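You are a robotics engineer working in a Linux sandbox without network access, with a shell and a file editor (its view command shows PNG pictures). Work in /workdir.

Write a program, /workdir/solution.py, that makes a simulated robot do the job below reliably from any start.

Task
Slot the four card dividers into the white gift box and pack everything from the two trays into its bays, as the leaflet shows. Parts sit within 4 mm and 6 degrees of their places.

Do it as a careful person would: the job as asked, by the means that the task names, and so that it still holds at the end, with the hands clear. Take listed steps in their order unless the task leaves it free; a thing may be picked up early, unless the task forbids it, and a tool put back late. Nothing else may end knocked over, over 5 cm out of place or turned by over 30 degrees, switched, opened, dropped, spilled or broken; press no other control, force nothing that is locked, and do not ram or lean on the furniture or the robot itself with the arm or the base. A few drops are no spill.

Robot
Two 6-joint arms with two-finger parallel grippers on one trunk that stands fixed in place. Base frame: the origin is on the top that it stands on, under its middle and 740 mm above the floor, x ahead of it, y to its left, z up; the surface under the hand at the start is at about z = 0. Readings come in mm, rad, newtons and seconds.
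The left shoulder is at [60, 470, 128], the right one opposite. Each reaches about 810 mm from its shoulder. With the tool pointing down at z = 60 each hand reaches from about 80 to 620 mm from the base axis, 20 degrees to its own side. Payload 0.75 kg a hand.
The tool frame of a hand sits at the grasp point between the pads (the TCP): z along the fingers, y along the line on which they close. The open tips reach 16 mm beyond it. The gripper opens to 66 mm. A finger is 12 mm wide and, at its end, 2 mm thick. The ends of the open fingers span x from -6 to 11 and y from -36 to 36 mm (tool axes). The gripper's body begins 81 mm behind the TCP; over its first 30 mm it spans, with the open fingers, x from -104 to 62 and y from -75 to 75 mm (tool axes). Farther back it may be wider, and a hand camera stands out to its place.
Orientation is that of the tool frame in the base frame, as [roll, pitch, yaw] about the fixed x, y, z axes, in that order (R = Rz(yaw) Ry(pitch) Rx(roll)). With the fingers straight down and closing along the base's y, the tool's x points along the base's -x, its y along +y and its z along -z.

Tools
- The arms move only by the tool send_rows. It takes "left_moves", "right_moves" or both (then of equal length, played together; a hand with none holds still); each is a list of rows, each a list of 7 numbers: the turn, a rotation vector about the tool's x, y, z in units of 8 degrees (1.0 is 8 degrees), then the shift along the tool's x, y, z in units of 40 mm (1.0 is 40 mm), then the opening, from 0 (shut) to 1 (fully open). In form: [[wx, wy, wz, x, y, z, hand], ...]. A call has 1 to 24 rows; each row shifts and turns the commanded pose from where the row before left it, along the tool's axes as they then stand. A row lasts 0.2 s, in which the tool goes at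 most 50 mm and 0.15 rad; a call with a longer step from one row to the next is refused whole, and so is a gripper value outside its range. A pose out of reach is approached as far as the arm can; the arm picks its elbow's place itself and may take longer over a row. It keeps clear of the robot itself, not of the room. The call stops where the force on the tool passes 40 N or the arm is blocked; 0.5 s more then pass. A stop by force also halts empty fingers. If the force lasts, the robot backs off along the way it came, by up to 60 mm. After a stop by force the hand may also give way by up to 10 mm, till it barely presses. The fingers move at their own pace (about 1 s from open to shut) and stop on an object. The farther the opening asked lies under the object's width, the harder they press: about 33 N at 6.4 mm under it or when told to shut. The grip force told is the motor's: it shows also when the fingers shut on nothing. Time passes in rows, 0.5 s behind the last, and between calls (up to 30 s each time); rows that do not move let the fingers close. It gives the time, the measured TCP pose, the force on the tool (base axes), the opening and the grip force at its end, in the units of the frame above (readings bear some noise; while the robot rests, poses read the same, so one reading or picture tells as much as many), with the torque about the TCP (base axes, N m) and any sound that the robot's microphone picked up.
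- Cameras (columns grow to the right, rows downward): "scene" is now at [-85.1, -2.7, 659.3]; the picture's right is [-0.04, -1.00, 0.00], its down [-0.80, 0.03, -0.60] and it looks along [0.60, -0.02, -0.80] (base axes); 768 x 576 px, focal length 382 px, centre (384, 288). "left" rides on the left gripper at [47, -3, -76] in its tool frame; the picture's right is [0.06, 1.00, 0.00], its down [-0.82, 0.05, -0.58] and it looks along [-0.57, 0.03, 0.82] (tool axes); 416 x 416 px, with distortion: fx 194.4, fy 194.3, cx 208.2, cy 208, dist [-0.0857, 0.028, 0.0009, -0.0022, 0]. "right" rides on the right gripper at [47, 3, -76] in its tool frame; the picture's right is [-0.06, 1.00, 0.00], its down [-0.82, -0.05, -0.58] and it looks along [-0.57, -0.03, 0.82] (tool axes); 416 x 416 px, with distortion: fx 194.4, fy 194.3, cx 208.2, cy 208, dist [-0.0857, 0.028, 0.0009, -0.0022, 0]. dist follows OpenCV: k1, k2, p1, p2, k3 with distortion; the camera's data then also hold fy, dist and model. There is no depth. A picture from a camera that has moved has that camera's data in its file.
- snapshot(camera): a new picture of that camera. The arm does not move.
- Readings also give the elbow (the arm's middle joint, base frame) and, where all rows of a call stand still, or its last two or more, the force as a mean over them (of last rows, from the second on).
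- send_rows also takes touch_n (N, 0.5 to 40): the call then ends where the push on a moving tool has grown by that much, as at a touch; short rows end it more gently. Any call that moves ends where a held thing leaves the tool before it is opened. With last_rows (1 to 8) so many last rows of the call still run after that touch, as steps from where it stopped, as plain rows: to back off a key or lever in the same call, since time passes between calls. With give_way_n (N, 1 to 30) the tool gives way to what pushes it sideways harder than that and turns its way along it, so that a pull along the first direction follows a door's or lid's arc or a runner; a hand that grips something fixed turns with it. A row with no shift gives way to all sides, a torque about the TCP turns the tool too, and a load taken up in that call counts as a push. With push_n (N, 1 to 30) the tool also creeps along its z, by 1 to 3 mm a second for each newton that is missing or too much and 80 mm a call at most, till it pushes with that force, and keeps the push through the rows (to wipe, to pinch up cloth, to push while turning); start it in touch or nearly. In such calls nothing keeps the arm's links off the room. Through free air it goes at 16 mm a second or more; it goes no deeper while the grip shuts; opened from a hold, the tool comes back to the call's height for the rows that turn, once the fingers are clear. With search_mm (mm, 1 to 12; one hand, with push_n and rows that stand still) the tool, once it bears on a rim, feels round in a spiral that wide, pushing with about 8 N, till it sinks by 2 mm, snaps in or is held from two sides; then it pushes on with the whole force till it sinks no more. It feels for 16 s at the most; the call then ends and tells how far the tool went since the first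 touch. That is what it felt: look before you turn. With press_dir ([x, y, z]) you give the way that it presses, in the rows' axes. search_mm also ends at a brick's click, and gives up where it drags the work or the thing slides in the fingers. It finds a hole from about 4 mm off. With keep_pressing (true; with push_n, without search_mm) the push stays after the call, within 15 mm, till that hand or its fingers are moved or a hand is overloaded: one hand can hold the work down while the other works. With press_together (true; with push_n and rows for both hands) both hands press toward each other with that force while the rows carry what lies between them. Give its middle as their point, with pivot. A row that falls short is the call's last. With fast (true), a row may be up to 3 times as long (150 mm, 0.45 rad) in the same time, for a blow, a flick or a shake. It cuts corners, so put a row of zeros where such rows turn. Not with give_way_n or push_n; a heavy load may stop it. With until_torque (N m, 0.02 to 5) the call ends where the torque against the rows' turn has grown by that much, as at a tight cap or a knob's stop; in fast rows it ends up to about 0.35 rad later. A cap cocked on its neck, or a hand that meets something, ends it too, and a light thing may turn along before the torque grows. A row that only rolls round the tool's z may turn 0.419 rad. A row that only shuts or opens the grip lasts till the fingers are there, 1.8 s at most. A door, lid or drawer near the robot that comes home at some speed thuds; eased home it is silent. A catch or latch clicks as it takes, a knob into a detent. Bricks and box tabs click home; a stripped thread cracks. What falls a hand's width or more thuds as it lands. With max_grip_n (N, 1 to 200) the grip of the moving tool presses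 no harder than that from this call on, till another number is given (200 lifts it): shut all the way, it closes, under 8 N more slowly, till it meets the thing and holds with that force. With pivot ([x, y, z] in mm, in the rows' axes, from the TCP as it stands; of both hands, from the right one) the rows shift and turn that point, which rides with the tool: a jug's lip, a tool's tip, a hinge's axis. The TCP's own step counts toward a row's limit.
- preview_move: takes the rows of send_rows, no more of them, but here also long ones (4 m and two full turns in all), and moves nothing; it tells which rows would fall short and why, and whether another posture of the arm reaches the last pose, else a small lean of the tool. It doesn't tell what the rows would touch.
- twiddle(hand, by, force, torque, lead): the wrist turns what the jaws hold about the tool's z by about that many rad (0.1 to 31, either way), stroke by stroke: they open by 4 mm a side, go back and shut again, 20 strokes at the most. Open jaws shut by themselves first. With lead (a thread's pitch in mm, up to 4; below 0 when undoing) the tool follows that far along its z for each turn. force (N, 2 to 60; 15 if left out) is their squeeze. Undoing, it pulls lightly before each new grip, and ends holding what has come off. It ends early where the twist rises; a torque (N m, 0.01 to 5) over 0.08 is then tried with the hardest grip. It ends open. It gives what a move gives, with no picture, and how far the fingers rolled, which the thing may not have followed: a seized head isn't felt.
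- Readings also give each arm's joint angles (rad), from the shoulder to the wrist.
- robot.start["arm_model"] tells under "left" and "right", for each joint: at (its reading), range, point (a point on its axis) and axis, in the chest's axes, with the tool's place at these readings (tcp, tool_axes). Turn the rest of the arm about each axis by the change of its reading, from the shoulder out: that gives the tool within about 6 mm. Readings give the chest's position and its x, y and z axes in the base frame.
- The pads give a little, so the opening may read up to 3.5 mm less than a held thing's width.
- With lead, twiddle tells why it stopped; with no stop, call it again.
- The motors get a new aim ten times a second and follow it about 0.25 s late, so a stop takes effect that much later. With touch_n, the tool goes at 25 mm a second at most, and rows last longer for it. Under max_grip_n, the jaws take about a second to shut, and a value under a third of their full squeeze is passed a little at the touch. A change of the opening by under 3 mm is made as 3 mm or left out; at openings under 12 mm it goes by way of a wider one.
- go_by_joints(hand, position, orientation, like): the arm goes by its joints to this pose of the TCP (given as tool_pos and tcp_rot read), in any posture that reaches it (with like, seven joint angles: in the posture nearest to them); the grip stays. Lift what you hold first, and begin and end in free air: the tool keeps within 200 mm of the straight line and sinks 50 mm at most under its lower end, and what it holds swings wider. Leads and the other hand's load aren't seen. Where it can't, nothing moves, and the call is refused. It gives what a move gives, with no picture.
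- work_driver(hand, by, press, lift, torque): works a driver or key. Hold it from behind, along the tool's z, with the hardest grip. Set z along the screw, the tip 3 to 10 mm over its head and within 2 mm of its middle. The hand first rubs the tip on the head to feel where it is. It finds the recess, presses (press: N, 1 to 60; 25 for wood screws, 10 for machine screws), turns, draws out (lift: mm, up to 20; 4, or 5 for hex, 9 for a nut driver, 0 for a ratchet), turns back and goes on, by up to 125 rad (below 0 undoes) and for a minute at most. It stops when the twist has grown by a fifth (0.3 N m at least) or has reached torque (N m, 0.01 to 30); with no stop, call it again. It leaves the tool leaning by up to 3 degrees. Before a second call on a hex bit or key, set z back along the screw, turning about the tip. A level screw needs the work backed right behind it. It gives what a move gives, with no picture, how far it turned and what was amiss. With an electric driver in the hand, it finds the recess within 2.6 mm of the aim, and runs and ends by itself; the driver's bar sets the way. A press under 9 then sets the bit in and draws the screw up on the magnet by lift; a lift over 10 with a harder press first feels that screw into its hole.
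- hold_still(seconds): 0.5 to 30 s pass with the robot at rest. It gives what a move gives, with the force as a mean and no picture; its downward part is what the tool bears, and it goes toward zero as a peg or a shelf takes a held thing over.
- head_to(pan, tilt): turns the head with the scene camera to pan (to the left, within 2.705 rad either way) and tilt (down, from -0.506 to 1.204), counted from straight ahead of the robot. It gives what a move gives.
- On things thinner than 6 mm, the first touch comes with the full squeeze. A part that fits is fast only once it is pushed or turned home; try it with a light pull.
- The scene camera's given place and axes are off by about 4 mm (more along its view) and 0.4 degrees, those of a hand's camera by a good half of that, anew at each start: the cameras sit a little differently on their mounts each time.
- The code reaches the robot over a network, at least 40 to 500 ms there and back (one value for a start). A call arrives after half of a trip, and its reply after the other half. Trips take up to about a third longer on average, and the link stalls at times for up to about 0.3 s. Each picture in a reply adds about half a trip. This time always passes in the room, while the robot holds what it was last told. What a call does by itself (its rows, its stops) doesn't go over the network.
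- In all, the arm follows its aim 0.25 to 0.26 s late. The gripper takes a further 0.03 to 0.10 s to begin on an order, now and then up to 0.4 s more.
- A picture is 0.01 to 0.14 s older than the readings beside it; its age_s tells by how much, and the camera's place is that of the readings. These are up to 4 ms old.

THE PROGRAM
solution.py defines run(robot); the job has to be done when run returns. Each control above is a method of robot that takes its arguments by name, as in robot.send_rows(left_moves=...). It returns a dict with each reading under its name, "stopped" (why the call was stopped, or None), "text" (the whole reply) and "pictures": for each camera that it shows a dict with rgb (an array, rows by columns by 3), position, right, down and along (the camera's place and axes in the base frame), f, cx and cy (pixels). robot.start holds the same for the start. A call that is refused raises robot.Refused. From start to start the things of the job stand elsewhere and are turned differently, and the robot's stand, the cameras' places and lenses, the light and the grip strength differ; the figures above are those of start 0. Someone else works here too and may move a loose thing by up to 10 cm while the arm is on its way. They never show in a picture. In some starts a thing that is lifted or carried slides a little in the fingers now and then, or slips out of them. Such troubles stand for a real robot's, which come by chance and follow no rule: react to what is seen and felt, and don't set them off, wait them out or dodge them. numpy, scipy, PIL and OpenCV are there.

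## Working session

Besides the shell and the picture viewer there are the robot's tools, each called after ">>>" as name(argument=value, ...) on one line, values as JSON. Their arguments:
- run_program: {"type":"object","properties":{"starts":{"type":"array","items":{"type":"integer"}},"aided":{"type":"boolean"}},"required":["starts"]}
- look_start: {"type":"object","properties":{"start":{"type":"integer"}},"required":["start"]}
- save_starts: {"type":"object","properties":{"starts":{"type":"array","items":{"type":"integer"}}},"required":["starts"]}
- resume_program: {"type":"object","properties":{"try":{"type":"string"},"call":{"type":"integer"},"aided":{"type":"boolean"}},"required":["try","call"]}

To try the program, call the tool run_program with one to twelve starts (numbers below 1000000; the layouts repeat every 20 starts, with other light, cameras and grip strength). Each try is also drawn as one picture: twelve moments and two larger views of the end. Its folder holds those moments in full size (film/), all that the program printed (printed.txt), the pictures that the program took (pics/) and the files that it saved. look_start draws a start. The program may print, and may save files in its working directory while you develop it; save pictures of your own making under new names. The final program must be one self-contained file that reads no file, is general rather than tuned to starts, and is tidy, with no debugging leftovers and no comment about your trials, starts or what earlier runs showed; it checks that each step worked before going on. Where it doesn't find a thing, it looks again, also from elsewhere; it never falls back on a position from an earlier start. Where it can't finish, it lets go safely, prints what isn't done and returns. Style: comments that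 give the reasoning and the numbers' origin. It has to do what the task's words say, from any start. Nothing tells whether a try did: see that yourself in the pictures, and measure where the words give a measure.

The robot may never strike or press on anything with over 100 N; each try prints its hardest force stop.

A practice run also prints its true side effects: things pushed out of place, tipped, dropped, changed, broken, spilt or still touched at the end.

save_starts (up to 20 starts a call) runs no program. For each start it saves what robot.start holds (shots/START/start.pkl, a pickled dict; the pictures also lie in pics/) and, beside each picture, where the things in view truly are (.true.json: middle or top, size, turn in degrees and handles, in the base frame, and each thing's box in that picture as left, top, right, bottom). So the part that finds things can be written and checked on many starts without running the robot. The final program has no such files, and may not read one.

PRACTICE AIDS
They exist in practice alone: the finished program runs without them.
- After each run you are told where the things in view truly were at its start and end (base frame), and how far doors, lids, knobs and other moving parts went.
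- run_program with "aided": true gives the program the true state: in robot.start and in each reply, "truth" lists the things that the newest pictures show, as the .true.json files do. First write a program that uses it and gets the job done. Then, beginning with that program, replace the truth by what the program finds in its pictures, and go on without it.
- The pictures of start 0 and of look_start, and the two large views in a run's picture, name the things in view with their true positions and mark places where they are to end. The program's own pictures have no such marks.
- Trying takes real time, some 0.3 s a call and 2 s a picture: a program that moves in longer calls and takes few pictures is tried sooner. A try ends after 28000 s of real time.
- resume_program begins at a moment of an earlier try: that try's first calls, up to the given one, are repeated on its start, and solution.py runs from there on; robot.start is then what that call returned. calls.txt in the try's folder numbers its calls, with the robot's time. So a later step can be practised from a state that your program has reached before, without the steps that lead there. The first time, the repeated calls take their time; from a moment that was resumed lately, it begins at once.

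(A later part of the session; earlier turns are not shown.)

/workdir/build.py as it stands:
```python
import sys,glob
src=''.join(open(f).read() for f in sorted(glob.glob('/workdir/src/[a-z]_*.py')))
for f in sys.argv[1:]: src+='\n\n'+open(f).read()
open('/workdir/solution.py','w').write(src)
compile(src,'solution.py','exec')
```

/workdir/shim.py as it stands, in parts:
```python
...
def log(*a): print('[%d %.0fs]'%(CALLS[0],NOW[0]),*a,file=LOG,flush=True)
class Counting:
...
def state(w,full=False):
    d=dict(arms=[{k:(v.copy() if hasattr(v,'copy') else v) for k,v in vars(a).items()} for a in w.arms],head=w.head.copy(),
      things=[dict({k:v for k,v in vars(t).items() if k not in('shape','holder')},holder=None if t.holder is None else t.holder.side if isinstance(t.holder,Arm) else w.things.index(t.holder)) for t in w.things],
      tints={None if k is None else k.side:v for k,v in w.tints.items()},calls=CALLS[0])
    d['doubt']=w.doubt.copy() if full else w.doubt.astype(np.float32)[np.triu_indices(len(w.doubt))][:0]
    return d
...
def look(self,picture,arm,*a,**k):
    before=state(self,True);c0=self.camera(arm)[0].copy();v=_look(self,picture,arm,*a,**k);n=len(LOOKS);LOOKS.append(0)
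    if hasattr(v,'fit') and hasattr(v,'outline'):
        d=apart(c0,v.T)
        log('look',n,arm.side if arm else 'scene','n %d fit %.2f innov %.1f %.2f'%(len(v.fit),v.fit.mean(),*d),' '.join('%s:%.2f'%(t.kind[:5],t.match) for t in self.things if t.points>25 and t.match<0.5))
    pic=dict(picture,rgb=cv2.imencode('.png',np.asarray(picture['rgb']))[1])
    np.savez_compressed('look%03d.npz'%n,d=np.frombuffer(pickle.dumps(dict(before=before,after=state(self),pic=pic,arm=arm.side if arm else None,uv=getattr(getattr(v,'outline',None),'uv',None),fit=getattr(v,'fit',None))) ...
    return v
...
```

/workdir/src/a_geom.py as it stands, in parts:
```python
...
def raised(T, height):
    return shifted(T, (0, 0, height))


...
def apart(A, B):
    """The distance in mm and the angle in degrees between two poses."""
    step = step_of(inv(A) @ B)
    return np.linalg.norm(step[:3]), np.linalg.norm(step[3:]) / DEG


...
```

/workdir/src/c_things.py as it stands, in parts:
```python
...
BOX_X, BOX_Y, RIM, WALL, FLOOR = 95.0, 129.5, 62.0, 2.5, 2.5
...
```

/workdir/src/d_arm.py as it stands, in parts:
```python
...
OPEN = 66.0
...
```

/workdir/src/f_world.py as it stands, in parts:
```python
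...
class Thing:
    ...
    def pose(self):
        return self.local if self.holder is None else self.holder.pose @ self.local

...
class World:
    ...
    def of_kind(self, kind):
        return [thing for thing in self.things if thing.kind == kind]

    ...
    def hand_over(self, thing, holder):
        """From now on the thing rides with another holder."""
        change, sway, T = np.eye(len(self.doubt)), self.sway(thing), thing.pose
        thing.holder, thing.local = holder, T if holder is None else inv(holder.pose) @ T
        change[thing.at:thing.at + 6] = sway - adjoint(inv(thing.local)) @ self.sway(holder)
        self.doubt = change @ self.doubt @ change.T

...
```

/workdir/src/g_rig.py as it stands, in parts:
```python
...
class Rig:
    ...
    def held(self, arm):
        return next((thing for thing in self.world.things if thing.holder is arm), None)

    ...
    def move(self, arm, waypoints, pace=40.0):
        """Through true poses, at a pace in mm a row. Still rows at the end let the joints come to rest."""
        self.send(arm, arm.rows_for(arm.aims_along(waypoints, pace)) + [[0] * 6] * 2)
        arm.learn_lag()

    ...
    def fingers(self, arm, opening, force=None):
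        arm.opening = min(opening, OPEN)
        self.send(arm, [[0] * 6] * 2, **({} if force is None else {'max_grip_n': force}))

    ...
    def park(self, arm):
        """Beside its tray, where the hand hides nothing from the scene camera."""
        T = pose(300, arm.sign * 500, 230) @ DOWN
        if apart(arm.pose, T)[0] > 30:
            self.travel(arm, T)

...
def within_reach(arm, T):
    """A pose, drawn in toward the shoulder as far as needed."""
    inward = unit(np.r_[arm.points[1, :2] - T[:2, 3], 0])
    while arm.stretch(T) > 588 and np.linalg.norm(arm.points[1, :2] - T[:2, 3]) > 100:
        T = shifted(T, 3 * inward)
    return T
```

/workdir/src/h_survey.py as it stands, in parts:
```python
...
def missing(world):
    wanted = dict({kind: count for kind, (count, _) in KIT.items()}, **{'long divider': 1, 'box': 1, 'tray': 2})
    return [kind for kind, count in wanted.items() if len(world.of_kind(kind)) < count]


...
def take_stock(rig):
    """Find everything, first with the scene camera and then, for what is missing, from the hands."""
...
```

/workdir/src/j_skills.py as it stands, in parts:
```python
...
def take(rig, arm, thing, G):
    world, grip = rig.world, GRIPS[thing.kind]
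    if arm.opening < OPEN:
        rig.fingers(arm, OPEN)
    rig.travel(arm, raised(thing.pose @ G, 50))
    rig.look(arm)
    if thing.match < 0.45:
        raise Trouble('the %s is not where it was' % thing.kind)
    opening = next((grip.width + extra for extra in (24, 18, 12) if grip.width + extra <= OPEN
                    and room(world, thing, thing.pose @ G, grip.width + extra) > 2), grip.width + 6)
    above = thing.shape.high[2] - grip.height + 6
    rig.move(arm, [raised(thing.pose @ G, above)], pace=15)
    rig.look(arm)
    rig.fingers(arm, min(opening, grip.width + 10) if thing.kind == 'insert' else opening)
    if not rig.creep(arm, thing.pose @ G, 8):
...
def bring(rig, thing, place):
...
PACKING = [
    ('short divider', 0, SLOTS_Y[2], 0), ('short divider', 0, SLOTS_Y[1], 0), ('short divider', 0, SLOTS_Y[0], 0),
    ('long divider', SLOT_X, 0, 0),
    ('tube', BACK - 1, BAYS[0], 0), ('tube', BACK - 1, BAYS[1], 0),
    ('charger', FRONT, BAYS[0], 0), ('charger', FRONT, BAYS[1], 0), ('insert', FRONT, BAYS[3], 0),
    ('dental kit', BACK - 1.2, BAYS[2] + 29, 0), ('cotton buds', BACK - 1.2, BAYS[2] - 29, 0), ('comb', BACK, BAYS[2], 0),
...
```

View /workdir/start0/pics/000_scene.png

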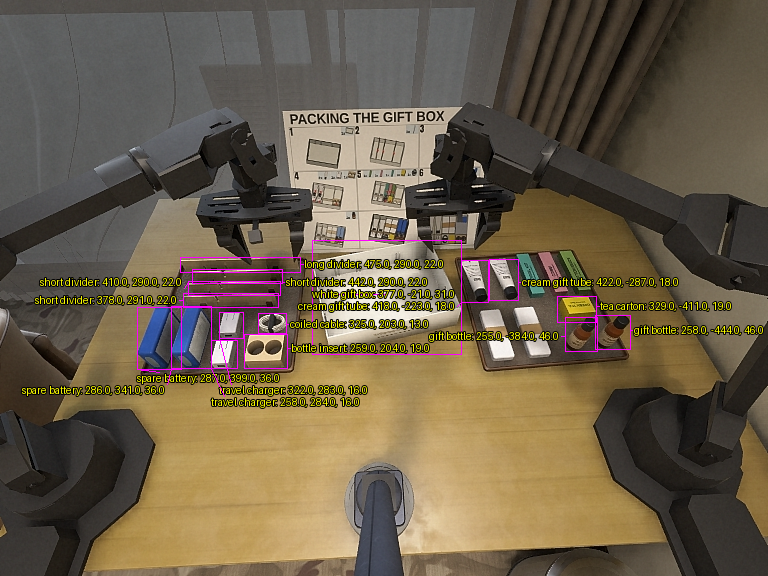

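```bash
cd /workdir && cat dev.py && ls v && cat runs/014_start5/log.txt | tail -40 && ls runs/014_start5 | head -50
```

```text
import glob,pickle,json,sys,time
from PIL import Image
exec(compile(''.join(open(f).read() for f in sorted(glob.glob('/workdir/src/[a-y]_*.py'))),'all','exec'))
open('/workdir/all','w').write(''.join(open(f).read() for f in sorted(glob.glob('/workdir/src/[a-y]_*.py'))))
np.set_printoptions(precision=2, suppress=True, linewidth=170)
def loadpic(path):
    d=json.load(open(path.replace('.png','.json'))); d['rgb']=np.array(Image.open(path).convert('RGB')); return d
def overlay(view,ol,good=None,scale=3,crop=None,rot=False):
    im=cv2.resize(view.rgb,None,fx=scale,fy=scale,interpolation=cv2.INTER_CUBIC)
    if ol is not None:
      for i,p in enumerate(getattr(ol,'uv',ol)):
        g=1 if good is None else good[i]
        cv2.circle(im,tuple(int(k) for k in np.round(((p+0.5)*scale-0.5)*16)),int(12),(0,220,0) if g>0.4 else (255,0,0),-1,cv2.LINE_AA,4)
    if crop: im=im[crop[1]*scale:crop[3]*scale,crop[0]*scale:crop[2]*scale]
    return im[::-1,::-1] if rot else im
def save(ims,cols,name='v/a.png'):
    h=max(i.shape[0] for i in ims);w=max(i.shape[1] for i in ims)
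    W=np.zeros((h*((len(ims)+cols-1)//cols),w*cols,3),np.uint8)
    for k,i in enumerate(ims): W[(k//cols)*h:(k//cols)*h+i.shape[0],(k%cols)*w:(k%cols)*w+i.shape[1]]=i
    Image.fromarray(W).save(name)
def toolpose(r,side):
    T=np.eye(4);T[:3,3]=r[side+'_tool_pos'];T[:3,:3]=Rotation.from_euler('xyz',r[side+'_tcp_rot']).as_matrix();return T
def ortho(view,T,xr,yr,z,res=0.5,grid=10,lab=20):
    xs=np.arange(xr[1],xr[0],-res)-res/2; ys=np.arange(yr[1],yr[0],-res)-res/2
    X,Y=np.meshgrid(xs,ys,indexing='ij'); uv=view.project(apply(T,np.stack([X,Y,X*0+z],-1))).astype(np.float32)
    im=cv2.remap(view.rgb,uv,None,cv2.INTER_CUBIC)
    if grid:
        for x in range(int(np.ceil(xr[0]/grid))*grid,int(xr[1])+1,grid):
            for y in range(int(np.ceil(yr[0]/grid))*grid,int(yr[1])+1,grid):
                r,c=int(round((xr[1]-x)/res)),int(round((yr[1]-y)/res)); im[max(r-1,0):r+1,max(c-1,0):c+1]=(255,0,0) if x%50 or y%50 else (0,0,255)
        for x in range(int(np.ceil(xr[0]/lab))*lab,int(xr[1])+1,lab): cv2.putText(im,str(x),(0,int((xr[1]-x)/res)+4),0,0.4,(0,255,255),1)
        for y in range(int(np.ceil(yr[0]/lab))*lab,int(yr[1])+1,lab): cv2.putText(im,str(y),(int((yr[1]-y)/res)-12,12),0,0.4,(0,255,255),1)
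    return im
NAMES={'white gift box':'box','short divider':'short divider','long divider':'long divider','bottle insert':'insert','gift bottle':'bottle','spare battery':'battery','travel charger':'charger','cream gift tube':'tube','coiled cable':'cable','tea carton':'tea'}
def truth_world(s,things=None):
    W=[]
    for t in things or json.load(open(f'/workdir/shots/{s}/pics/000_scene.true.json'))['things']:
        k=NAMES[t['name']];yaw=t['yaw']+(0 if k=='short divider' else 90)
        T=pose(*t['centre'][:2],0 if k=='box' else 4,yaw);W.append([k,T])
        if k=='long divider': W.append(['tray',T@pose(-112.6,0.3,-4)])
        if k=='tea':
            B=T@pose(yaw=-90)
            W+=[['tray',B@pose(27,74.5,-4)],['dental kit',B@pose(100.5,62)],['comb',B@pose(100.5,12)],['cotton buds',B@pose(100.5,-38)],['towel',B@pose(-38.7,175.5)],['towel',B@pose(-38.7,105.5)]]
    return W
a.png
m0.png
m12.png
m18.png
m6.png
[22 52s] look 9 right n 1060 fit 0.82 innov 0.9 0.10 
[24 57s] look 10 right n 1515 fit 0.76 innov 1.9 0.35 bottl:0.48
[26 61s] look 11 right n 818 fit 0.72 innov 1.5 0.13 
[28 64s] look 12 right n 879 fit 0.74 innov 0.6 0.11 
[30 68s] look 13 right n 767 fit 0.70 innov 0.3 0.10 tray:0.45
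[32 72s] look 14 scene n 1572 fit 0.88 innov 1.2 0.08 
[32 72s] missing []
[32 72s] CHECKPOINT 0
[32 72s] ==  short divider left to [329.55 -11.06   2.17] grip [ 0.  0. 36.] [0. 0. 0.]
[34 78s] look 15 left n 1522 fit 0.80 innov 0.2 0.07 
[36 80s] look 16 left n 1284 fit 0.77 innov 0.3 0.12 
[40 88s] pregrip [-0.29  0.63 -0.15  0.23  0.1   0.02]
[41 90s] gripped short divider 2.0 23.9 [ 0.38  0.57  1.15  0.14 -0.02  0.15]
[43 94s] lifted 2.0 24.3
[46 104s] look 17 left n 681 fit 0.59 innov 1.6 0.43 tray:0.24
[47 104s] look 18 right n 535 fit 0.68 innov 0.7 0.18 
[47 104s] over match 0.55/133 off [ 0.89  1.37 66.61 -0.35 -0.15  0.07] inhand [-0.67  0.04 -1.19  0.21  0.03 -0.14] sd [0.36 0.25 0.38 0.16 0.23 0.19]
[47 104s] drop 0.0
[49 106s] look 19 left n 635 fit 0.63 innov 0.5 0.09 
[50 106s] look 20 right n 555 fit 0.69 innov 0.1 0.02 
[50 106s] gate 62 True match 0.54/131 off [ 0.86 -0.18 62.44 -0.12  0.09  0.05] inhand [-0.68  0.03 -1.26  0.23  0.14 -0.12] sd [0.35 0.25 0.36 0.14 0.24 0.19]
[53 111s] look 21 left n 547 fit 0.60 innov 0.3 0.10 short:0.49
[54 111s] look 22 right n 646 fit 0.70 innov 0.1 0.02 
[54 111s] gate 52 True match 0.61/145 off [ 0.1   1.56 51.1   0.32  0.03 -0.1 ] inhand [-0.8  -0.05 -0.81  0.3  -0.03 -0.07] sd [0.34 0.25 0.35 0.13 0.23 0.2 ]
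[58 117s] look 23 left n 483 fit 0.55 innov 0.3 0.12 short:0.48
[59 117s] look 24 right n 646 fit 0.72 innov 0.0 0.01 
[59 117s] gate 39 True match 0.67/155 off [-0.02  0.33 38.5  -0.01 -0.05  0.08] inhand [-0.85 -0.09 -0.96  0.35 -0.05  0.07] sd [0.35 0.25 0.35 0.13 0.24 0.2 ]
[62 121s] look 25 left n 439 fit 0.51 innov 0.2 0.04 short:0.46
[63 121s] look 26 right n 609 fit 0.71 innov 0.1 0.02 
[63 121s] gate 30 True match 0.66/155 off [ 0.06 -0.16 28.23  0.05  0.36 -0.17] inhand [-0.87 -0.09 -0.92  0.36 -0.08  0.13] sd [0.35 0.25 0.35 0.12 0.24 0.2 ]
[69 133s] down True [-0.31 -1.01 -0.97  0.13 -0.   -0.19] 2.0
[74 141s] look 27 left n 645 fit 0.61 innov 0.8 0.13 
[75 141s] look 28 right n 650 fit 0.72 innov 0.1 0.03 
[75 141s] placed match 0.76/111 off [ 0.77 -2.99  0.01 -4.33 -0.37 -0.08] inhand [ 0.81 31.49  2.57 -4.12 -0.37 -0.08] sd [0.32 0.33 0.24 0.5  0.23 0.14]
[76 146s] ==  short divider right to [ 330.59 -102.81    2.26] grip [ 0.  0. 36.] [0. 0. 0.]
[79 155s] look 29 right n 437 fit 0.49 innov 1.8 0.78 short:0.40
[79 155s] TROUBLE the short divider is not where it was
[80 155s] look 30 left n 365 fit 0.78 innov 0.5 0.14 
[81 155s] look 31 right n 438 fit 0.51 innov 0.3 0.07 short:0.42
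[82 155s] look 32 scene n 1002 fit 0.87 innov 0.1 0.01 
calls.txt
cp00.pkl
film
film.png
log.txt
look000.npz
look001.npz
look002.npz
look003.npz
look004.npz
look005.npz
look006.npz
look007.npz
look008.npz
look009.npz
look010.npz
look011.npz
look012.npz
look013.npz
look014.npz
look015.npz
look016.npz
look017.npz
look018.npz
look019.npz
look020.npz
look021.npz
look022.npz
look023.npz
look024.npz
look025.npz
look026.npz
look027.npz
look028.npz
look029.npz
look030.npz
look031.npz
look032.npz
pics
printed.txt
solution.py
```

```bash
cd /workdir && sed -i 's/if thing.match < 0.45:/if thing.match < 0.28:/' src/j_skills.py && cat > x5.py <<'EOF'
def run(robot):
    rig=Rig(Counting(robot));w=rig.world
    take_stock(rig);log('missing',missing(w));done=[]
    box=w.of_kind('box')[0]
    for n,(kind,x,y,z) in enumerate(PACKING):
        pickle.dump(state(w,True),open('cp%02d.pkl'%n,'wb'));log('CHECKPOINT',n)
        thing=min((t for t in w.of_kind(kind) if t not in done),key=lambda t:apart(t.pose,box.pose)[0])
        try: bring(rig,thing,pose(x,y,FLOOR+z))
        except Trouble as e:
            log('TROUBLE',e);print(n,e)
            for a in rig.arms:
                rig.look(a)
                if rig.held(a): w.hand_over(thing,None);thing.lost=True
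                rig.fingers(a,a.width+8)
                rig.move(a,[within_reach(a,raised(a.pose,70))],10);rig.fingers(a,OPEN)
            rig.look(None)
        done.append(thing)
    for a in rig.arms: rig.park(a)
    rig.look(None)
EOF
python3 build.py shim.py x5.py
```

```text
(no output)
```

>>> run_program(starts=[2,5])

```text
start 2: the program ran to its end; ended at 1421 s after 804 calls; force stops 0; side effects: none; picture: runs/015_start2/film.png
truly, at the start (base frame, mm): white gift box middle [323.0, -42.0, 31.0], turned -90.0 degrees; short divider middle [433.0, 265.0, 22.0], turned -87.0 degrees; short divider middle [401.0, 263.0, 22.0], turned -87.0 degrees; short divider middle [369.0, 261.0, 22.0], turned -87.0 degrees; long divider middle [465.0, 266.0, 22.0], turned -87.0 degrees; bottle insert middle [255.0, 168.0, 19.0], turned -87.0 degrees; gift bottle middle [252.0, -422.0, 46.0], turned -91.0 degrees; gift bottle middle [251.0, -482.0, 46.0], turned -91.0 degrees; spare battery middle [272.0, 365.0, 36.0], turned -87.0 degrees; travel charger middle [313.0, 251.0, 16.0], turned -87.0 degrees; cream gift tube middle [425.0, -272.0, 18.0], turned -91.0 degrees; spare battery middle [275.0, 307.0, 36.0], turned -87.0 degrees; travel charger middle [249.0, 248.0, 16.0], turned -87.0 degrees; cream gift tube middle [424.0, -336.0, 18.0], turned -91.0 degrees; coiled cable middle [321.0, 171.0, 13.0], turned 3.0 degrees; tea carton middle [323.0, -453.0, 19.0], turned -1.0 degrees
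truly, at the end (base frame, mm): white gift box middle [323.0, -36.0, 31.0], turned -90.0 degrees; short divider middle [323.0, 45.0, 22.0], turned 0.0 degrees; short divider middle [323.0, -2.0, 22.0], turned 0.0 degrees; short divider middle [324.0, -93.0, 22.0], turned 0.0 degrees; long divider middle [296.0, -36.0, 22.0], turned -90.0 degrees; bottle insert middle [264.0, -128.0, 19.0], turned -91.0 degrees; gift bottle middle [265.0, -144.0, 46.0], turned -97.0 degrees; gift bottle middle [265.0, -111.0, 46.0], turned -102.0 degrees; spare battery middle [356.0, -113.0, 36.0], turned -90.0 degrees; travel charger middle [261.0, 68.0, 16.0], turned -89.0 degrees; cream gift tube middle [352.0, 67.0, 18.0], turned -88.0 degrees; spare battery middle [357.0, -144.0, 36.0], turned -90.0 degrees; travel charger middle [261.0, 22.0, 16.0], turned -90.0 degrees; cream gift tube middle [352.0, 23.0, 18.0], turned -88.0 degrees; coiled cable middle [263.0, -27.0, 13.0], turned -90.0 degrees; tea carton middle [262.0, -68.0, 19.0], turned -89.0 degrees

start 5: the program ran to its end; ended at 1340 s after 771 calls; force stops 0; side effects: none; picture: runs/015_start5/film.png
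truly, at the start (base frame, mm): white gift box middle [335.0, -43.0, 31.0], turned -89.0 degrees; short divider middle [438.0, 262.0, 22.0], turned -91.0 degrees; short divider middle [406.0, 263.0, 22.0], turned -91.0 degrees; short divider middle [374.0, 263.0, 22.0], turned -91.0 degrees; long divider middle [471.0, 262.0, 22.0], turned -91.0 degrees; bottle insert middle [255.0, 177.0, 19.0], turned -91.0 degrees; gift bottle middle [250.0, -381.0, 46.0], turned -93.0 degrees; gift bottle middle [246.0, -441.0, 46.0], turned -93.0 degrees; spare battery middle [284.0, 372.0, 36.0], turned -91.0 degrees; travel charger middle [318.0, 256.0, 16.0], turned -91.0 degrees; cream gift tube middle [429.0, -239.0, 18.0], turned -93.0 degrees; spare battery middle [283.0, 314.0, 36.0], turned -91.0 degrees; travel charger middle [254.0, 257.0, 16.0], turned -91.0 degrees; cream gift tube middle [425.0, -303.0, 18.0], turned -93.0 degrees; coiled cable middle [321.0, 176.0, 13.0], turned -1.0 degrees; tea carton middle [320.0, -416.0, 19.0], turned -3.0 degrees
truly, at the end (base frame, mm): white gift box middle [333.0, -44.0, 31.0], turned -90.0 degrees; short divider middle [332.0, 37.0, 22.0], turned 0.0 degrees; short divider middle [333.0, -9.0, 22.0], turned 0.0 degrees; short divider middle [333.0, -100.0, 22.0], turned 0.0 degrees; long divider middle [305.0, -44.0, 22.0], turned -90.0 degrees; bottle insert middle [273.0, -136.0, 19.0], turned -90.0 degrees; gift bottle middle [273.0, -152.0, 46.0], turned -83.0 degrees; gift bottle middle [273.0, -120.0, 46.0], turned -95.0 degrees; spare battery middle [367.0, -119.0, 36.0], turned -90.0 degrees; travel charger middle [269.0, 59.0, 16.0], turned -90.0 degrees; cream gift tube middle [362.0, 58.0, 18.0],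 turned -87.0 degrees; spare battery middle [365.0, -152.0, 36.0], turned -90.0 degrees; travel charger middle [272.0, 14.0, 16.0], turned -90.0 degrees; cream gift tube middle [362.0, 13.0, 18.0], turned -91.0 degrees; coiled cable middle [274.0, -36.0, 13.0], turned -94.0 degrees; tea carton middle [272.0, -76.0, 19.0], turned -90.0 degrees
```

View /workdir/runs/015_start2/film.png

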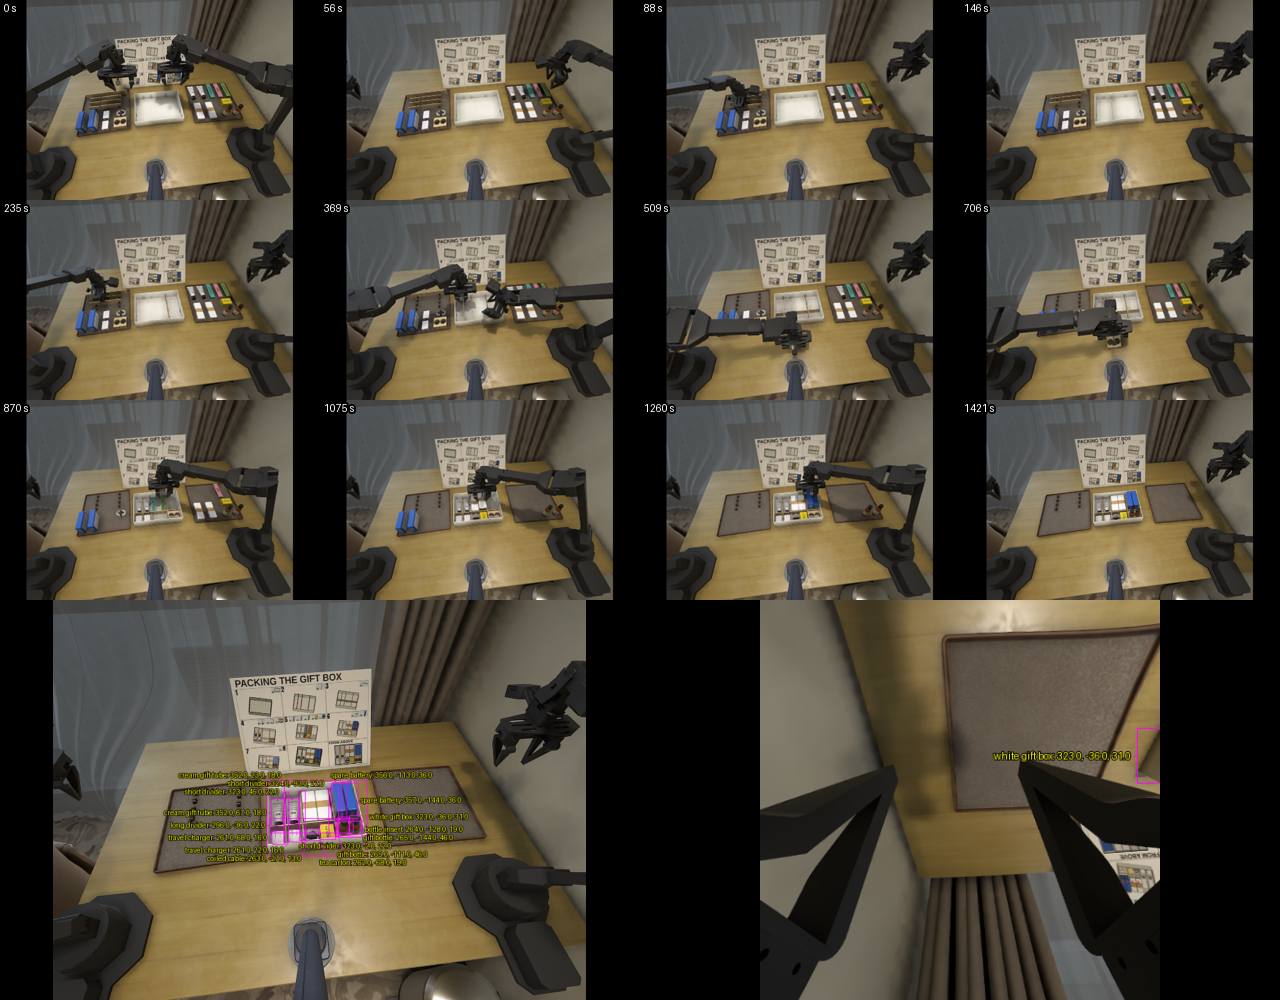

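```bash
cd /workdir && grep -v "look " runs/015_start2/log.txt | grep -v "gate\|pregrip\|lifted" | cut -c1-150 | sed 's/ sd .*//' | tail -n +2 | head -150; ls runs/015_start2/film
```

```text
[32 71s] CHECKPOINT 0
[32 71s] ==  short divider left to [319.05  -5.09   2.38] grip [ 0.  0. 36.] [0. 0. 0.]
[41 88s] gripped short divider 2.0 24.9 [ 0.26 -0.32  1.55  0.01  0.04 -0.11]
[47 101s] over match 0.65/135 off [-0.49  1.05 63.41 -0.05 -0.05 -0.34] inhand [-0.55 -0.14 -2.16  0.08 -0.3   0.06]
[47 101s] drop 0.0
[68 129s] down True [-0.22 -0.6  -1.19 -0.04 -0.02  0.11] 2.0
[74 137s] placed match 0.72/110 off [ 0.72 -0.34  0.46 -0.56 -0.34  0.16] inhand [ 0.59 34.09  3.03 -0.43 -0.33  0.25]
[75 142s] ==  short divider right to [319.59 -96.5    2.37] grip [ 0.  0. 36.] [0. 0. 0.]
[86 163s] gripped short divider 2.0 25.4 [ 0.89 -0.53  2.08  0.03  0.16 -0.12]
[92 175s] over match 0.62/136 off [-1.72 -0.91 68.16 -0.56  0.29 -0.57] inhand [-0.8  -0.29 -2.16  0.25  0.42  0.44]
[92 175s] drop 0.0
[116 208s] down True [-0.29  0.5  -1.43 -0.22 -0.14  0.15] 2.0
[122 217s] placed match 0.59/110 off [ 0.23 -1.11 -0.17 -0.04  1.16 -1.95] inhand [  0.17 -57.86   2.35  -0.05   1.17  -1.95]
[123 222s] CHECKPOINT 1
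[123 222s] ==  short divider left to [319.23  -5.51   2.5 ] grip [ 0.  0. 36.] [0. 0. 0.]
[133 242s] gripped short divider 2.0 24.7 [-0.73 -0.15  1.29 -0.07  0.19 -0.11]
[139 255s] over match 0.68/135 off [-0.04  0.66 67.88 -0.35 -0.08 -0.59] inhand [ 0.46 -0.08 -1.63  0.15 -0.17 -0.  ]
[139 255s] drop 0.0
[161 286s] down True [-0.6  -0.46 -1.05  0.13  0.01 -0.15] 2.0
[167 294s] placed match 0.76/124 off [ 0.88 -2.53  1.34 -0.1   0.05 -0.32] inhand [ 0.99 31.42  3.97  0.08 -0.02 -0.33]
[168 300s] CHECKPOINT 2
[168 300s] ==  short divider left to [319.14  41.35   2.53] grip [ 0.  0. 36.] [0. 0. 0.]
[177 316s] gripped short divider 2.0 25.2 [0.12 0.29 0.59 0.07 0.03 0.04]
[183 329s] over match 0.74/163 off [-0.39 -0.58 68.93 -0.21 -0.04 -0.16] inhand [ 0.13  0.01 -0.59  0.3  -0.08 -0.01]
[183 329s] drop 0.0
[209 364s] down True [-0.27  0.86 -1.4  -0.12  0.13  0.24] 2.0
[215 371s] placed match 0.55/96 off [ 0.68  0.63  0.83 -0.37  0.19 -0.38] inhand [ 0.53 81.82  3.44 -0.24  0.18 -0.44]
[216 376s] CHECKPOINT 3
[216 376s] ==  long divider left to [292.82 -40.16   2.55] grip [ 0.    2.23 35.84] [ 0.  8. 90.]
[225 393s] gripped long divider 2.0 25.4 [-0.14  0.82  0.82 -0.09  0.21  0.22]
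[231 405s] over match 0.70/171 off [ 0.26 -2.27 69.84  0.17 -0.53  0.27] inhand [ 1.12 -0.   -1.38  0.25 -1.    0.06]
[231 405s] drop 0.0
[257 437s] down True [ 0.37 -0.54 -1.12  0.1   0.03 -0.14] 2.0
[263 445s] placed match 0.73/146 off [ 0.02 -0.57  0.6   0.2   1.16  0.04] inhand [-27.52  -0.43   3.11   0.21   1.17   0.  ]
[264 450s] CHECKPOINT 4
[264 450s] ==  tube right to [125.   0.   0.] grip [-24.   0.  24.] [0. 0. 0.]
[274 471s] gripped tube 23.2 8.7 [ 0.17 -0.87  1.49  0.14 -0.08 -0.03]
[278 480s] over match 0.37/138 off [-1.36  1.15 22.62  0.66  0.08  2.38] inhand [-0.35  0.15 -0.41 -0.76 -0.08 -2.61]
[278 480s] drop 0.0
[280 483s] near match 0.34/138 off [-0.38 -0.59 10.15 -0.23  0.17  0.14] inhand [-0.36  0.14 -0.36 -0.91 -0.09 -2.66]
[282 487s] down True [-1.14  0.07 -0.37  0.04 -0.22  0.17] 23.2
[287 495s] placed match 0.88/123 off [ 0.19 -0.79 -0.81 -0.37  1.88 -1.06] inhand [125.19  -0.79  -0.81  -0.37   1.88  -1.06]
[287 495s] ==  tube left to [352.05  67.24   3.01] grip [-24.   0.  24.] [0. 0. 0.]
[297 517s] gripped tube 23.5 7.4 [-0.19  0.73  2.69 -0.31 -0.25  0.01]
[301 524s] over match 0.39/152 off [ 2.72  1.39 68.02  0.56 -1.08 -0.33] inhand [-0.31  0.48 -0.72 -0.32 -0.68  0.31]
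[301 524s] drop 33.75
[304 529s] near match 0.40/153 off [ 0.96  0.06 46.95 -0.06 -0.08  0.06] inhand [-0.35  0.48 -0.54 -0.2  -0.69  0.23]
[306 533s] down True [-0.18 -0.6  -0.31  0.08  0.09 -0.11] 23.2
[311 540s] placed match 0.43/107 off [-0.29 -2.8  -0.44  0.3  -0.07  0.32] inhand [ 32.04 102.04   2.12   0.32  -0.15   0.32]
[311 540s] CHECKPOINT 5
[311 540s] ==  tube right to [352.29  21.2    2.93] grip [-26.23   0.    23.84] [ 0. -8.  0.]
[321 560s] gripped tube 23.0 9.5 [ 0.72 -0.19  1.32  0.24  0.01  0.01]
[325 569s] over match 0.28/147 off [ 1.42 -3.7  66.48 -0.7   1.49  0.34] inhand [-3.06 -0.6  -2.16  0.2   1.65 -0.15]
[325 569s] drop 20.25
[329 575s] near match 0.14/146 off [-0.07 -1.99 29.28 -0.76  0.54 -0.06] inhand [-2.8  -0.7  -2.46  0.11  1.75 -0.25]
[331 579s] down True [-0.33 -0.11  0.2  -0.06 -0.12 -0.07] 23.0
[336 587s] placed match 0.53/95 off [-1.38  2.58 -0.04 -0.24  0.81  2.83] inhand [30.82 60.35  2.44 -0.24  0.81  2.82]
[336 587s] CHECKPOINT 6
[336 587s] ==  charger left to [258.45  68.     2.58] grip [ 0.  0. 30.] [0. 0. 0.]
[345 606s] gripped charger 32.2 14.5 [-0.06 -0.18  0.22  0.13  0.1  -0.08]
[349 613s] over match 0.64/73 off [-0.1  -1.74 67.23 -0.08 -0.31 -0.11] inhand [-0.75 -0.02  0.35  0.16 -0.32 -0.07]
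[349 613s] drop 41.25
[351 615s] near match 0.76/74 off [-0.73  0.41 52.17  0.15 -0.06 -0.19] inhand [-0.7  -0.05  0.26  0.17 -0.35 -0.14]
[353 619s] down True [-0.51  0.32 -0.62 -0.04  0.07 -0.13] 32.2
[358 626s] placed match 0.45/57 off [-0.9  -3.76  0.91  0.6   1.59 -0.31] inhand [-61.73 101.04   3.43   0.62   1.58  -0.26]
[358 626s] CHECKPOINT 7
[358 626s] ==  charger left to [259.08  22.29   2.44] grip [ 0.  0. 30.] [0. 0. 0.]
[366 640s] gripped charger 32.2 14.3 [-0.69 -0.29  0.5  -0.15  0.09 -0.02]
[370 647s] over match 0.46/73 off [-0.01 -0.   66.51  0.01 -0.13  1.29] inhand [-0.42  0.08  0.77  0.02 -0.2  -1.62]
[370 647s] drop 21.75
[374 653s] near match 0.69/84 off [ 0.41 -0.57 33.27 -0.08  0.   -1.04] inhand [-0.22 -0.    0.6   0.11 -0.23 -0.73]
[376 657s] down True [ 0.31  0.69 -0.16  0.01 -0.07 -0.1 ] 32.2
[381 665s] placed match 0.62/51 off [-0.51  0.82  0.23  0.11  0.12 -0.31] inhand [-61.21  58.45   2.75   0.13   0.11  -0.29]
[381 665s] CHECKPOINT 8
[381 665s] ==  insert left to [125.   0.   0.] grip [ 0.  0. 32.] [0. 0. 0.]
[390 682s] gripped insert 1.5 15.3 [ 0.9   0.67  1.58 -0.27 -0.18 -0.06]
[394 690s] over match 0.57/139 off [-3.49  0.76 22.53  0.44  4.32 -0.01] inhand [-0.41 -0.12 -0.82  0.03  4.16 -0.04]
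[394 690s] drop 0.0
[396 693s] near match 0.45/137 off [ 0.03  1.21 10.61  0.28  0.21  0.06] inhand [-0.38 -0.15 -0.88  0.17  4.13  0.07]
[398 697s] down True [ 0.37 -0.29 -0.93  0.12  0.07 -0.1 ] 1.5
[403 706s] placed match 0.92/184 off [ 1.72 -0.45  0.87  0.06 -0.07  0.26] inhand [126.72  -0.45   0.87   0.06  -0.07   0.26]
[403 706s] ==  insert right to [ 260.42 -126.74    2.94] grip [ 0.  0. 32.] [0. 0. 0.]
[413 728s] gripped insert 1.5 15.6 [-0.07 -0.14  0.82 -0.03 -0.11  0.06]
[419 740s] over match 0.54/103 off [-0.24 -0.04 69.73 -0.01  0.93  0.39] inhand [ 0.31  0.16 -0.07 -0.16  1.21  0.25]
[419 740s] drop 0.0
[445 777s] down False [-0.44  0.39 -2.01 -0.22 -0.08 -0.12] 1.5
[451 786s] placed match 0.78/29 off [ 1.66  0.18  1.17  0.35 -1.35  0.34] inhand [-59.39 -92.43   3.71   0.33  -1.35   0.28]
[452 791s] CHECKPOINT 9
[452 791s] ==  dental kit right to [352.04 -15.1    2.76] grip [ 0.  0. 25.] [0. 0. 0.]
[460 805s] gripped dental kit 26.2 6.2 [ 0.23 -0.22  2.18 -0.    0.09 -0.18]
[464 813s] over match 0.67/132 off [-1.96  0.11 66.8  -0.32 -0.36 -0.13] inhand [-0.14 -0.14 -2.21 -0.09 -0.34  0.15]
[464 813s] drop 31.5
[467 818s] near match 0.55/132 off [-0.49 -0.58 41.27 -0.16  0.57 -0.36] inhand [-0.15 -0.28 -2.14 -0.21 -0.21  0.31]
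[469 822s] down True [ 0.12 -0.79 -0.02  0.1  -0.04 -0.18] 26.2
[474 829s] placed match 0.25/109 off [ 2.46 -1.39  0.57 -0.03  0.4  -0.63] inhand [34.48 16.33  3.08 -0.04  0.39 -0.66]
[474 829s] CHECKPOINT 10
[474 829s] ==  cotton buds right to [352.61 -73.25   2.75] grip [-12.   0.  25.] [0. 0. 0.]
[482 846s] gripped cotton buds 26.2 6.7 [-0.1   0.15  0.49  0.06  0.02  0.02]
[486 854s] over match 0.68/144 off [-3.56 -0.64 68.71 -0.29  0.5   0.11] inhand [ 0.37 -0.09 -0.73  0.03  0.56 -0.02]
[486 854s] drop 30.0
[490 860s] near match 0.40/145 off [ 0.47 -0.1  42.18  0.06  0.    0.02] inhand [ 0.46 -0.07 -0.42  0.05  0.32  0.1 ]
[492 864s] down True [-0.18 -0.09 -0.46 -0.06  0.02 -0.03] 26.2
[497 871s] placed match 0.72/89 off [ 0.4  -0.37 -0.12  0.23  0.42  0.25] inhand [ 32.48 -40.6    2.39   0.22   0.41   0.25]
[497 871s] CHECKPOINT 11
[497 871s] ==  comb right to [353.68 -44.23   2.69] grip [ 0.  0. 25.] [0. 0. 0.]
[505 887s] gripped comb 26.2 6.9 [-0.74  0.35  0.02 -0.05 -0.05  0.08]
[509 896s] over match 0.82/133 off [-1.25 -0.91 66.63 -0.23 -0.95  0.22] inhand [ 1.35  0.02  0.59  0.08 -1.13 -0.18]
[509 896s] drop 10.5
[514 903s] near match 0.95/133 off [ 0.49  0.03 21.61  0.14 -0.1   0.13] inhand [ 1.29  0.04  0.74  0.15 -1.23 -0.17]
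[516 907s] down True [-0.52  0.39 -1.06 -0.07 -0.11 -0.03] 26.2
[521 915s] placed match 0.55/108 off [-1.    0.57  0.47 -0.09 -1.79 -0.09] inhand [ 32.24 -10.65   2.97  -0.08  -1.79  -0.09]
[521 915s] CHECKPOINT 12
[521 915s] ==  cable left to [259.3  -24.07   2.31] grip [ 0.  0. 20.] [0. 0. 0.]
[531 936s] gripped cable 37.5 7.9 [-0.03  0.8   1.54  0.07 -0.17  0.12]
[535 945s] over match 0.36/182 off [-1.45  2.18 69.19  0.18 -0.47  0.51] inhand [ 1.39  0.07 -3.21  0.08  0.05 -0.67]
[535 945s] drop 37.5
[538 949s] near match 0.40/185 off [ 0.57 -0.07 45.9   0.49 -0.2   0.66] inhand [ 1.27  0.09 -2.82 -0.16 -0.15 -1.31]
[540 952s] down True [ 0.12 -0.25 -0.72 -0.07  0.12 -0.17] 37.5
[545 960s] placed match 0.43/116 off [ 0.4  -0.32  0.45  0.1   0.95 -0.82] inhand [-60.4   10.22   2.97   0.09   0.94  -0.93]
[545 960s] CHECKPOINT 13
[545 960s] ==  tea right to [259.79 -66.92   2.38] grip [ 0.  0. 37.] [0. 0. 0.]
[554 981s] gripped tea 37.2 6.3 [-0.19 -0.86  0.11  0.09 -0.01  0.15]
[558 990s] over match 0.85/121 off [-1.71 -2.2  66.36 -0.94 -0.39  0.28] inhand [-0.11  0.01  0.55  0.22 -0.5   0.01]
[558 990s] drop 16.5
[562 996s] near match 0.77/103 off [ 0.29 -1.64 28.02 -0.06 -0.11 -0.06] inhand [-0.13 -0.02  0.71  0.18 -0.51 -0.02]
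[564 1000s] down True [ 0.55  0.54 -1.02 -0.28  0.03 -0.23] 37.2
[569 1007s] placed match 0.70/77 off [-0.13  0.18 -0.14 -0.23 -0.25  0.03] inhand [-60.56 -32.68   2.25  -0.12  -0.2    0.12]
[569 1007s] CHECKPOINT 14
[569 1007s] ==  towel right to [353.04 -23.23  19.24] grip [ 0.  0. 22.] [0. 0. 0.]
[578 1023s] gripped towel 40.5 6.3 [ 0.36 -0.21  1.32  0.24  0.09 -0.15]
[582 1031s] over match 0.72/184 off [-1.98 -0.79 50.2  -0.77  0.07  0.14] inhand [-0.03  0.04 -1.42 -0.16 -0.24 -0.02]
[582 1031s] drop 17.25
[585 1035s] near match 0.92/182 off [ 0.31 -1.11 27.27 -0.34 -0.01 -0.05] inhand [-0.03  0.   -1.46 -0.15 -0.25  0.  ]
[587 1039s] down True [-0.   -0.14 -0.73  0.22  0.12  0.05] 40.5
[592 1046s] placed match 0.84/160 off [ 0.49 -0.37  0.76 -0.49 -0.05 -0.22] inhand [33.62  9.5  19.72 -0.47 -0.06 -0.25]
[592 1046s] CHECKPOINT 15
[592 1046s] ==  towel right to [353.63 -65.44  19.35] grip [ 0.  0. 22.] [0. 0. 0.]
[601 1063s] gripped towel 40.5 7.2 [-0.46  0.37  0.87  0.21 -0.11  0.  ]
[605 1071s] over match 0.73/184 off [-0.81 -1.75 51.23 -0.18  0.75  0.11] inhand [ 0.51  0.07 -0.98 -0.12  0.17 -0.08]
[605 1071s] drop 16.5
[608 1075s] near match 0.68/182 off [ 0.35 -0.36 26.84 -0.32  0.04  0.21] inhand [ 0.37  0.1  -0.87 -0.03  0.13 -0.01]
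[610 1079s] down True [-0.02  0.27 -0.76  0.02 -0.07  0.06] 40.5
[615 1086s] placed match 0.94/156 off [ 1.15  0.18  0.6  -0.21 -0.03 -0.06] inhand [ 34.15 -32.24  19.61  -0.22  -0.03  -0.1 ]
[615 1086s] CHECKPOINT 16
[615 1086s] ==  battery left to [125.   0.   0.] grip [ 0.  0. 64.] [0. 0. 0.]
[625 1108s] gripped battery 27.8 25.3 [ 0.02 -0.2   0.37 -0.11  0.11 -0.26]
[629 1116s] over match 0.79/117 off [-2.86  1.07 17.5   0.5   0.19 -0.58] inhand [-0.03 -0.06  0.67  0.31 -0.03  0.37]
[629 1116s] drop 0.0
[631 1118s] near match 0.79/117 off [-0.75  1.04  7.08  0.28  0.04  0.12] inhand [-0.03 -0.04  0.69  0.52 -0.04  0.36]
[632 1121s] down True [-0.41 -0.5   1.4  -0.23  0.08  0.03] 27.8
00_0s.png
01_56s.png
02_88s.png
03_146s.png
04_235s.png
05_369s.png
06_509s.png
07_706s.png
08_870s.png
09_1075s.png
10_1260s.png
11_1421s.png
```

```bash
cd /workdir && ls runs pics | head -60; grep -l -i "leaflet" *.py; cat t1[0-6].py | grep -n -i "runs/" | head -20
```

```text
pics:

runs:
002_start19
003_start0
004_start0
005_start0
005_start19
006_start0
006_start19
006_start7
007_start0
007_start7
008_start0
008_start7
009_start0
009_start1
009_start2
009_start3
009_start4
009_start5
010_start2
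010_start5
011_start2
012_start2
013_start2
014_start2
014_start5
014_start7
015_start2
015_start5
solution.py
13:    P=[p for p in pickle.load(open(f'runs/008_start{s}/pics.pkl','rb')) if p['tag']=='snap']
14:    par,W,C,sd,good=pickle.load(open(f'fitb{s}.pkl','rb'));am=pickle.load(open(f'runs/008_start{s}/log.pkl','rb'))[0]
87:P=[p for p in pickle.load(open(f'runs/008_start{s}/pics.pkl','rb')) if p['tag']=='other']
108:    P=pickle.load(open(f'runs/008_start{s}/pics.pkl','rb'))
170:P=pickle.load(open('runs/008_start7/pics.pkl','rb'))
```

```bash
cd /workdir && grep -v "look " runs/015_start2/log.txt | grep -v "pregrip\|lifted" | cut -c1-150 | sed 's/ sd .*//; s/inhand.*//' | tail -n 52; grep -c SOUND runs/015_start*/log.txt; grep -i "thud\|sound\|click" runs/015_start2/calls.txt | head
```

```text
[610 1079s] down True [-0.02  0.27 -0.76  0.02 -0.07  0.06] 40.5
[615 1086s] placed match 0.94/156 off [ 1.15  0.18  0.6  -0.21 -0.03 -0.06] 
[615 1086s] CHECKPOINT 16
[615 1086s] ==  battery left to [125.   0.   0.] grip [ 0.  0. 64.] [0. 0. 0.]
[625 1108s] gripped battery 27.8 25.3 [ 0.02 -0.2   0.37 -0.11  0.11 -0.26]
[629 1116s] over match 0.79/117 off [-2.86  1.07 17.5   0.5   0.19 -0.58] 
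[629 1116s] drop 0.0
[631 1118s] near match 0.79/117 off [-0.75  1.04  7.08  0.28  0.04  0.12] 
[632 1121s] down True [-0.41 -0.5   1.4  -0.23  0.08  0.03] 27.8
[637 1128s] placed match 0.84/111 off [ 0.77  0.12 -0.68 -0.03 -0.54  0.37] 
[637 1128s] ==  battery right to [ 354.51 -141.17    3.03] grip [ 0.  0. 64.] [0. 0. 0.]
[647 1149s] gripped battery 27.8 24.8 [-0.32  0.1   1.94  0.17 -0.13  0.14]
[651 1156s] over match 0.88/116 off [-0.76 -0.68 68.64 -0.21  0.56  0.17] 
[651 1156s] drop 13.5
[656 1165s] near match 0.79/115 off [ 0.84  0.44 25.67  0.15 -0.05 -0.09] 
[658 1169s] down True [-0.26  0.31 -0.36 -0.16 -0.05 -0.1 ] 27.8
[663 1176s] placed match 0.58/106 off [-0.08 -0.39  0.24  0.27  0.03 -1.24] 
[663 1176s] CHECKPOINT 17
[663 1176s] ==  battery left to [125.   0.   0.] grip [ 0.  0. 64.] [0. 0. 0.]
[674 1198s] gripped battery 27.8 24.7 [ 0.18  0.28  0.56 -0.04  0.31 -0.15]
[678 1206s] over match 0.80/117 off [-4.01  1.84 15.33  0.79  0.41 -0.35] 
[678 1206s] drop 0.0
[680 1208s] near match 0.80/117 off [-0.04  0.55 11.65  0.07 -0.22 -0.01] 
[682 1212s] down True [-0.51 -0.1  -0.36 -0.19 -0.22  0.04] 27.8
[687 1220s] placed match 0.92/110 off [ 0.31 -0.18 -0.94 -0.54  0.18  0.64] 
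[687 1220s] ==  battery right to [ 354.17 -109.34    2.98] grip [ 0.  0. 64.] [0. 0. 0.]
[698 1242s] gripped battery 27.8 24.9 [-1.18 -0.63  0.54 -0.07 -0.1  -0.04]
[702 1250s] over match 0.77/116 off [ 0.67 -0.33 68.63  0.11  0.21  0.28] 
[702 1250s] drop 15.75
[707 1257s] near match 0.58/115 off [-0.03  0.15 27.24  0.11  0.19  0.09] 
[709 1261s] down True [-0.53 -0.15 -0.6   0.01  0.17 -0.1 ] 27.8
[714 1269s] placed match 0.39/106 off [-0.58  1.01 -0.4  -0.77  0.54 -0.86] 
[714 1269s] CHECKPOINT 18
[714 1269s] ==  bottle right to [ 260.36 -142.73    2.74] grip [ 0.  0. 84.] [0. 0. 0.]
[724 1286s] gripped bottle 19.2 24.9 [-0.35  0.36  0.98 -0.03  0.06 -0.02]
[730 1298s] over match 0.60/87 off [-0.86 -1.88 68.91 -1.43  1.51 -0.19] 
[730 1298s] drop 0.0
[737 1309s] gate 45 True match 0.47/87 off [-0.01 -0.5  44.36 -0.3   0.35 -0.36] 
[741 1314s] gate 34 True match 0.42/73 off [ 0.24 -0.94 33.55 -0.22  0.17  0.18] 
[745 1318s] gate 24 True match 0.53/70 off [ 0.19 -0.81 24.12 -0.07 -0.25  0.19] 
[752 1331s] down False [-0.43  0.34 -1.87 -0.07 -0.01 -0.17] 19.2
[758 1339s] placed match 0.67/73 off [ 4.64  1.2   1.11  0.05 -1.64  0.28] 
[759 1345s] CHECKPOINT 19
[759 1345s] ==  bottle right to [ 260.25 -110.68    2.44] grip [ 0.  0. 84.] [0. 0. 0.]
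[768 1360s] gripped bottle 19.0 25.2 [-0.18  0.26  1.04  0.2   0.15 -0.03]
[774 1373s] over match 0.56/81 off [ 1.13 -3.83 66.86 -1.37  0.86  0.13] 
[774 1373s] drop 0.0
[779 1380s] gate 45 True match 0.41/84 off [-1.49 -0.95 45.32 -0.09  1.25 -0.17] 
[784 1387s] gate 34 True match 0.41/71 off [-0.04  0.36 31.82 -0.12  0.29  0.3 ] 
[788 1391s] gate 24 True match 0.48/69 off [ 0.8  -0.34 22.74  0.08 -0.24 -0.22] 
[795 1403s] down False [-1.24  0.6  -1.83 -0.29  0.08 -0.21] 19.0
[801 1411s] placed match 0.70/68 off [ 0.43 -1.47  0.72 -1.86  1.28 -0.4 ] 
runs/015_start2/log.txt:0
runs/015_start5/log.txt:0
```

```bash
cd /workdir && for r in runs/00[2-7]*; do echo $r $(ls $r/pics | grep -c png) $(ls $r | tr '\n' ' ' | cut -c1-150); done; sed -n 1,12p x1.py | cut -c1-200; grep -n -i "leaf" an*.py t*.py x*.py base.py | head
```

```text
runs/002_start19 3 pics
runs/003_start0 14 calls.txt film film.png pics printed.txt solution.py
runs/004_start0 29 calls.txt film film.png pics printed.txt solution.py
runs/005_start0 51 calls.txt film film.png log.pkl pics printed.txt solution.py
runs/005_start19 51 calls.txt film film.png log.pkl pics printed.txt solution.py
runs/006_start0 48 calls.txt film film.png log.pkl pics printed.txt solution.py
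runs/006_start19 48 calls.txt film film.png log.pkl pics printed.txt solution.py
runs/006_start7 48 calls.txt film film.png log.pkl pics printed.txt solution.py
runs/007_start0 3 calls.txt film film.png pics printed.txt solution.py
runs/007_start7 3 calls.txt film film.png pics printed.txt solution.py
import pickle
def run(robot):
    rig=Rig(robot);out={'start':{k:v for k,v in robot.start.items()}}
    for arm in rig.arms:
        rig.anchor(arm);rig.park(arm)
    r=robot.hold_still(seconds=0.5)
    out['r']={k:v for k,v in r.items()};out['pic']=rig.picture(None)
    pickle.dump(out,open('park.pkl','wb'))
```

```bash
cd /workdir && rm -f v/a.png && python3 - <<'EOF'
import glob,cv2,numpy as np
fs=sorted(glob.glob('runs/003_start0/pics/*.png'))+sorted(glob.glob('runs/004_start0/pics/*.png'))
ims=[]
for f in fs:
    im=cv2.imread(f);im=cv2.resize(im,(150,150),interpolation=cv2.INTER_AREA);cv2.putText(im,f[7]+' '+f.split('/')[-1][:9],(2,14),0,0.45,(0,255,255),1);ims.append(im)
W=np.zeros((150*5,150*9,3),np.uint8)
for k,i in enumerate(ims): W[k//9*150:k//9*150+150,k%9*150:k%9*150+150]=i
cv2.imwrite('v/a.png',W)
EOF
```

```text
(no output)
```

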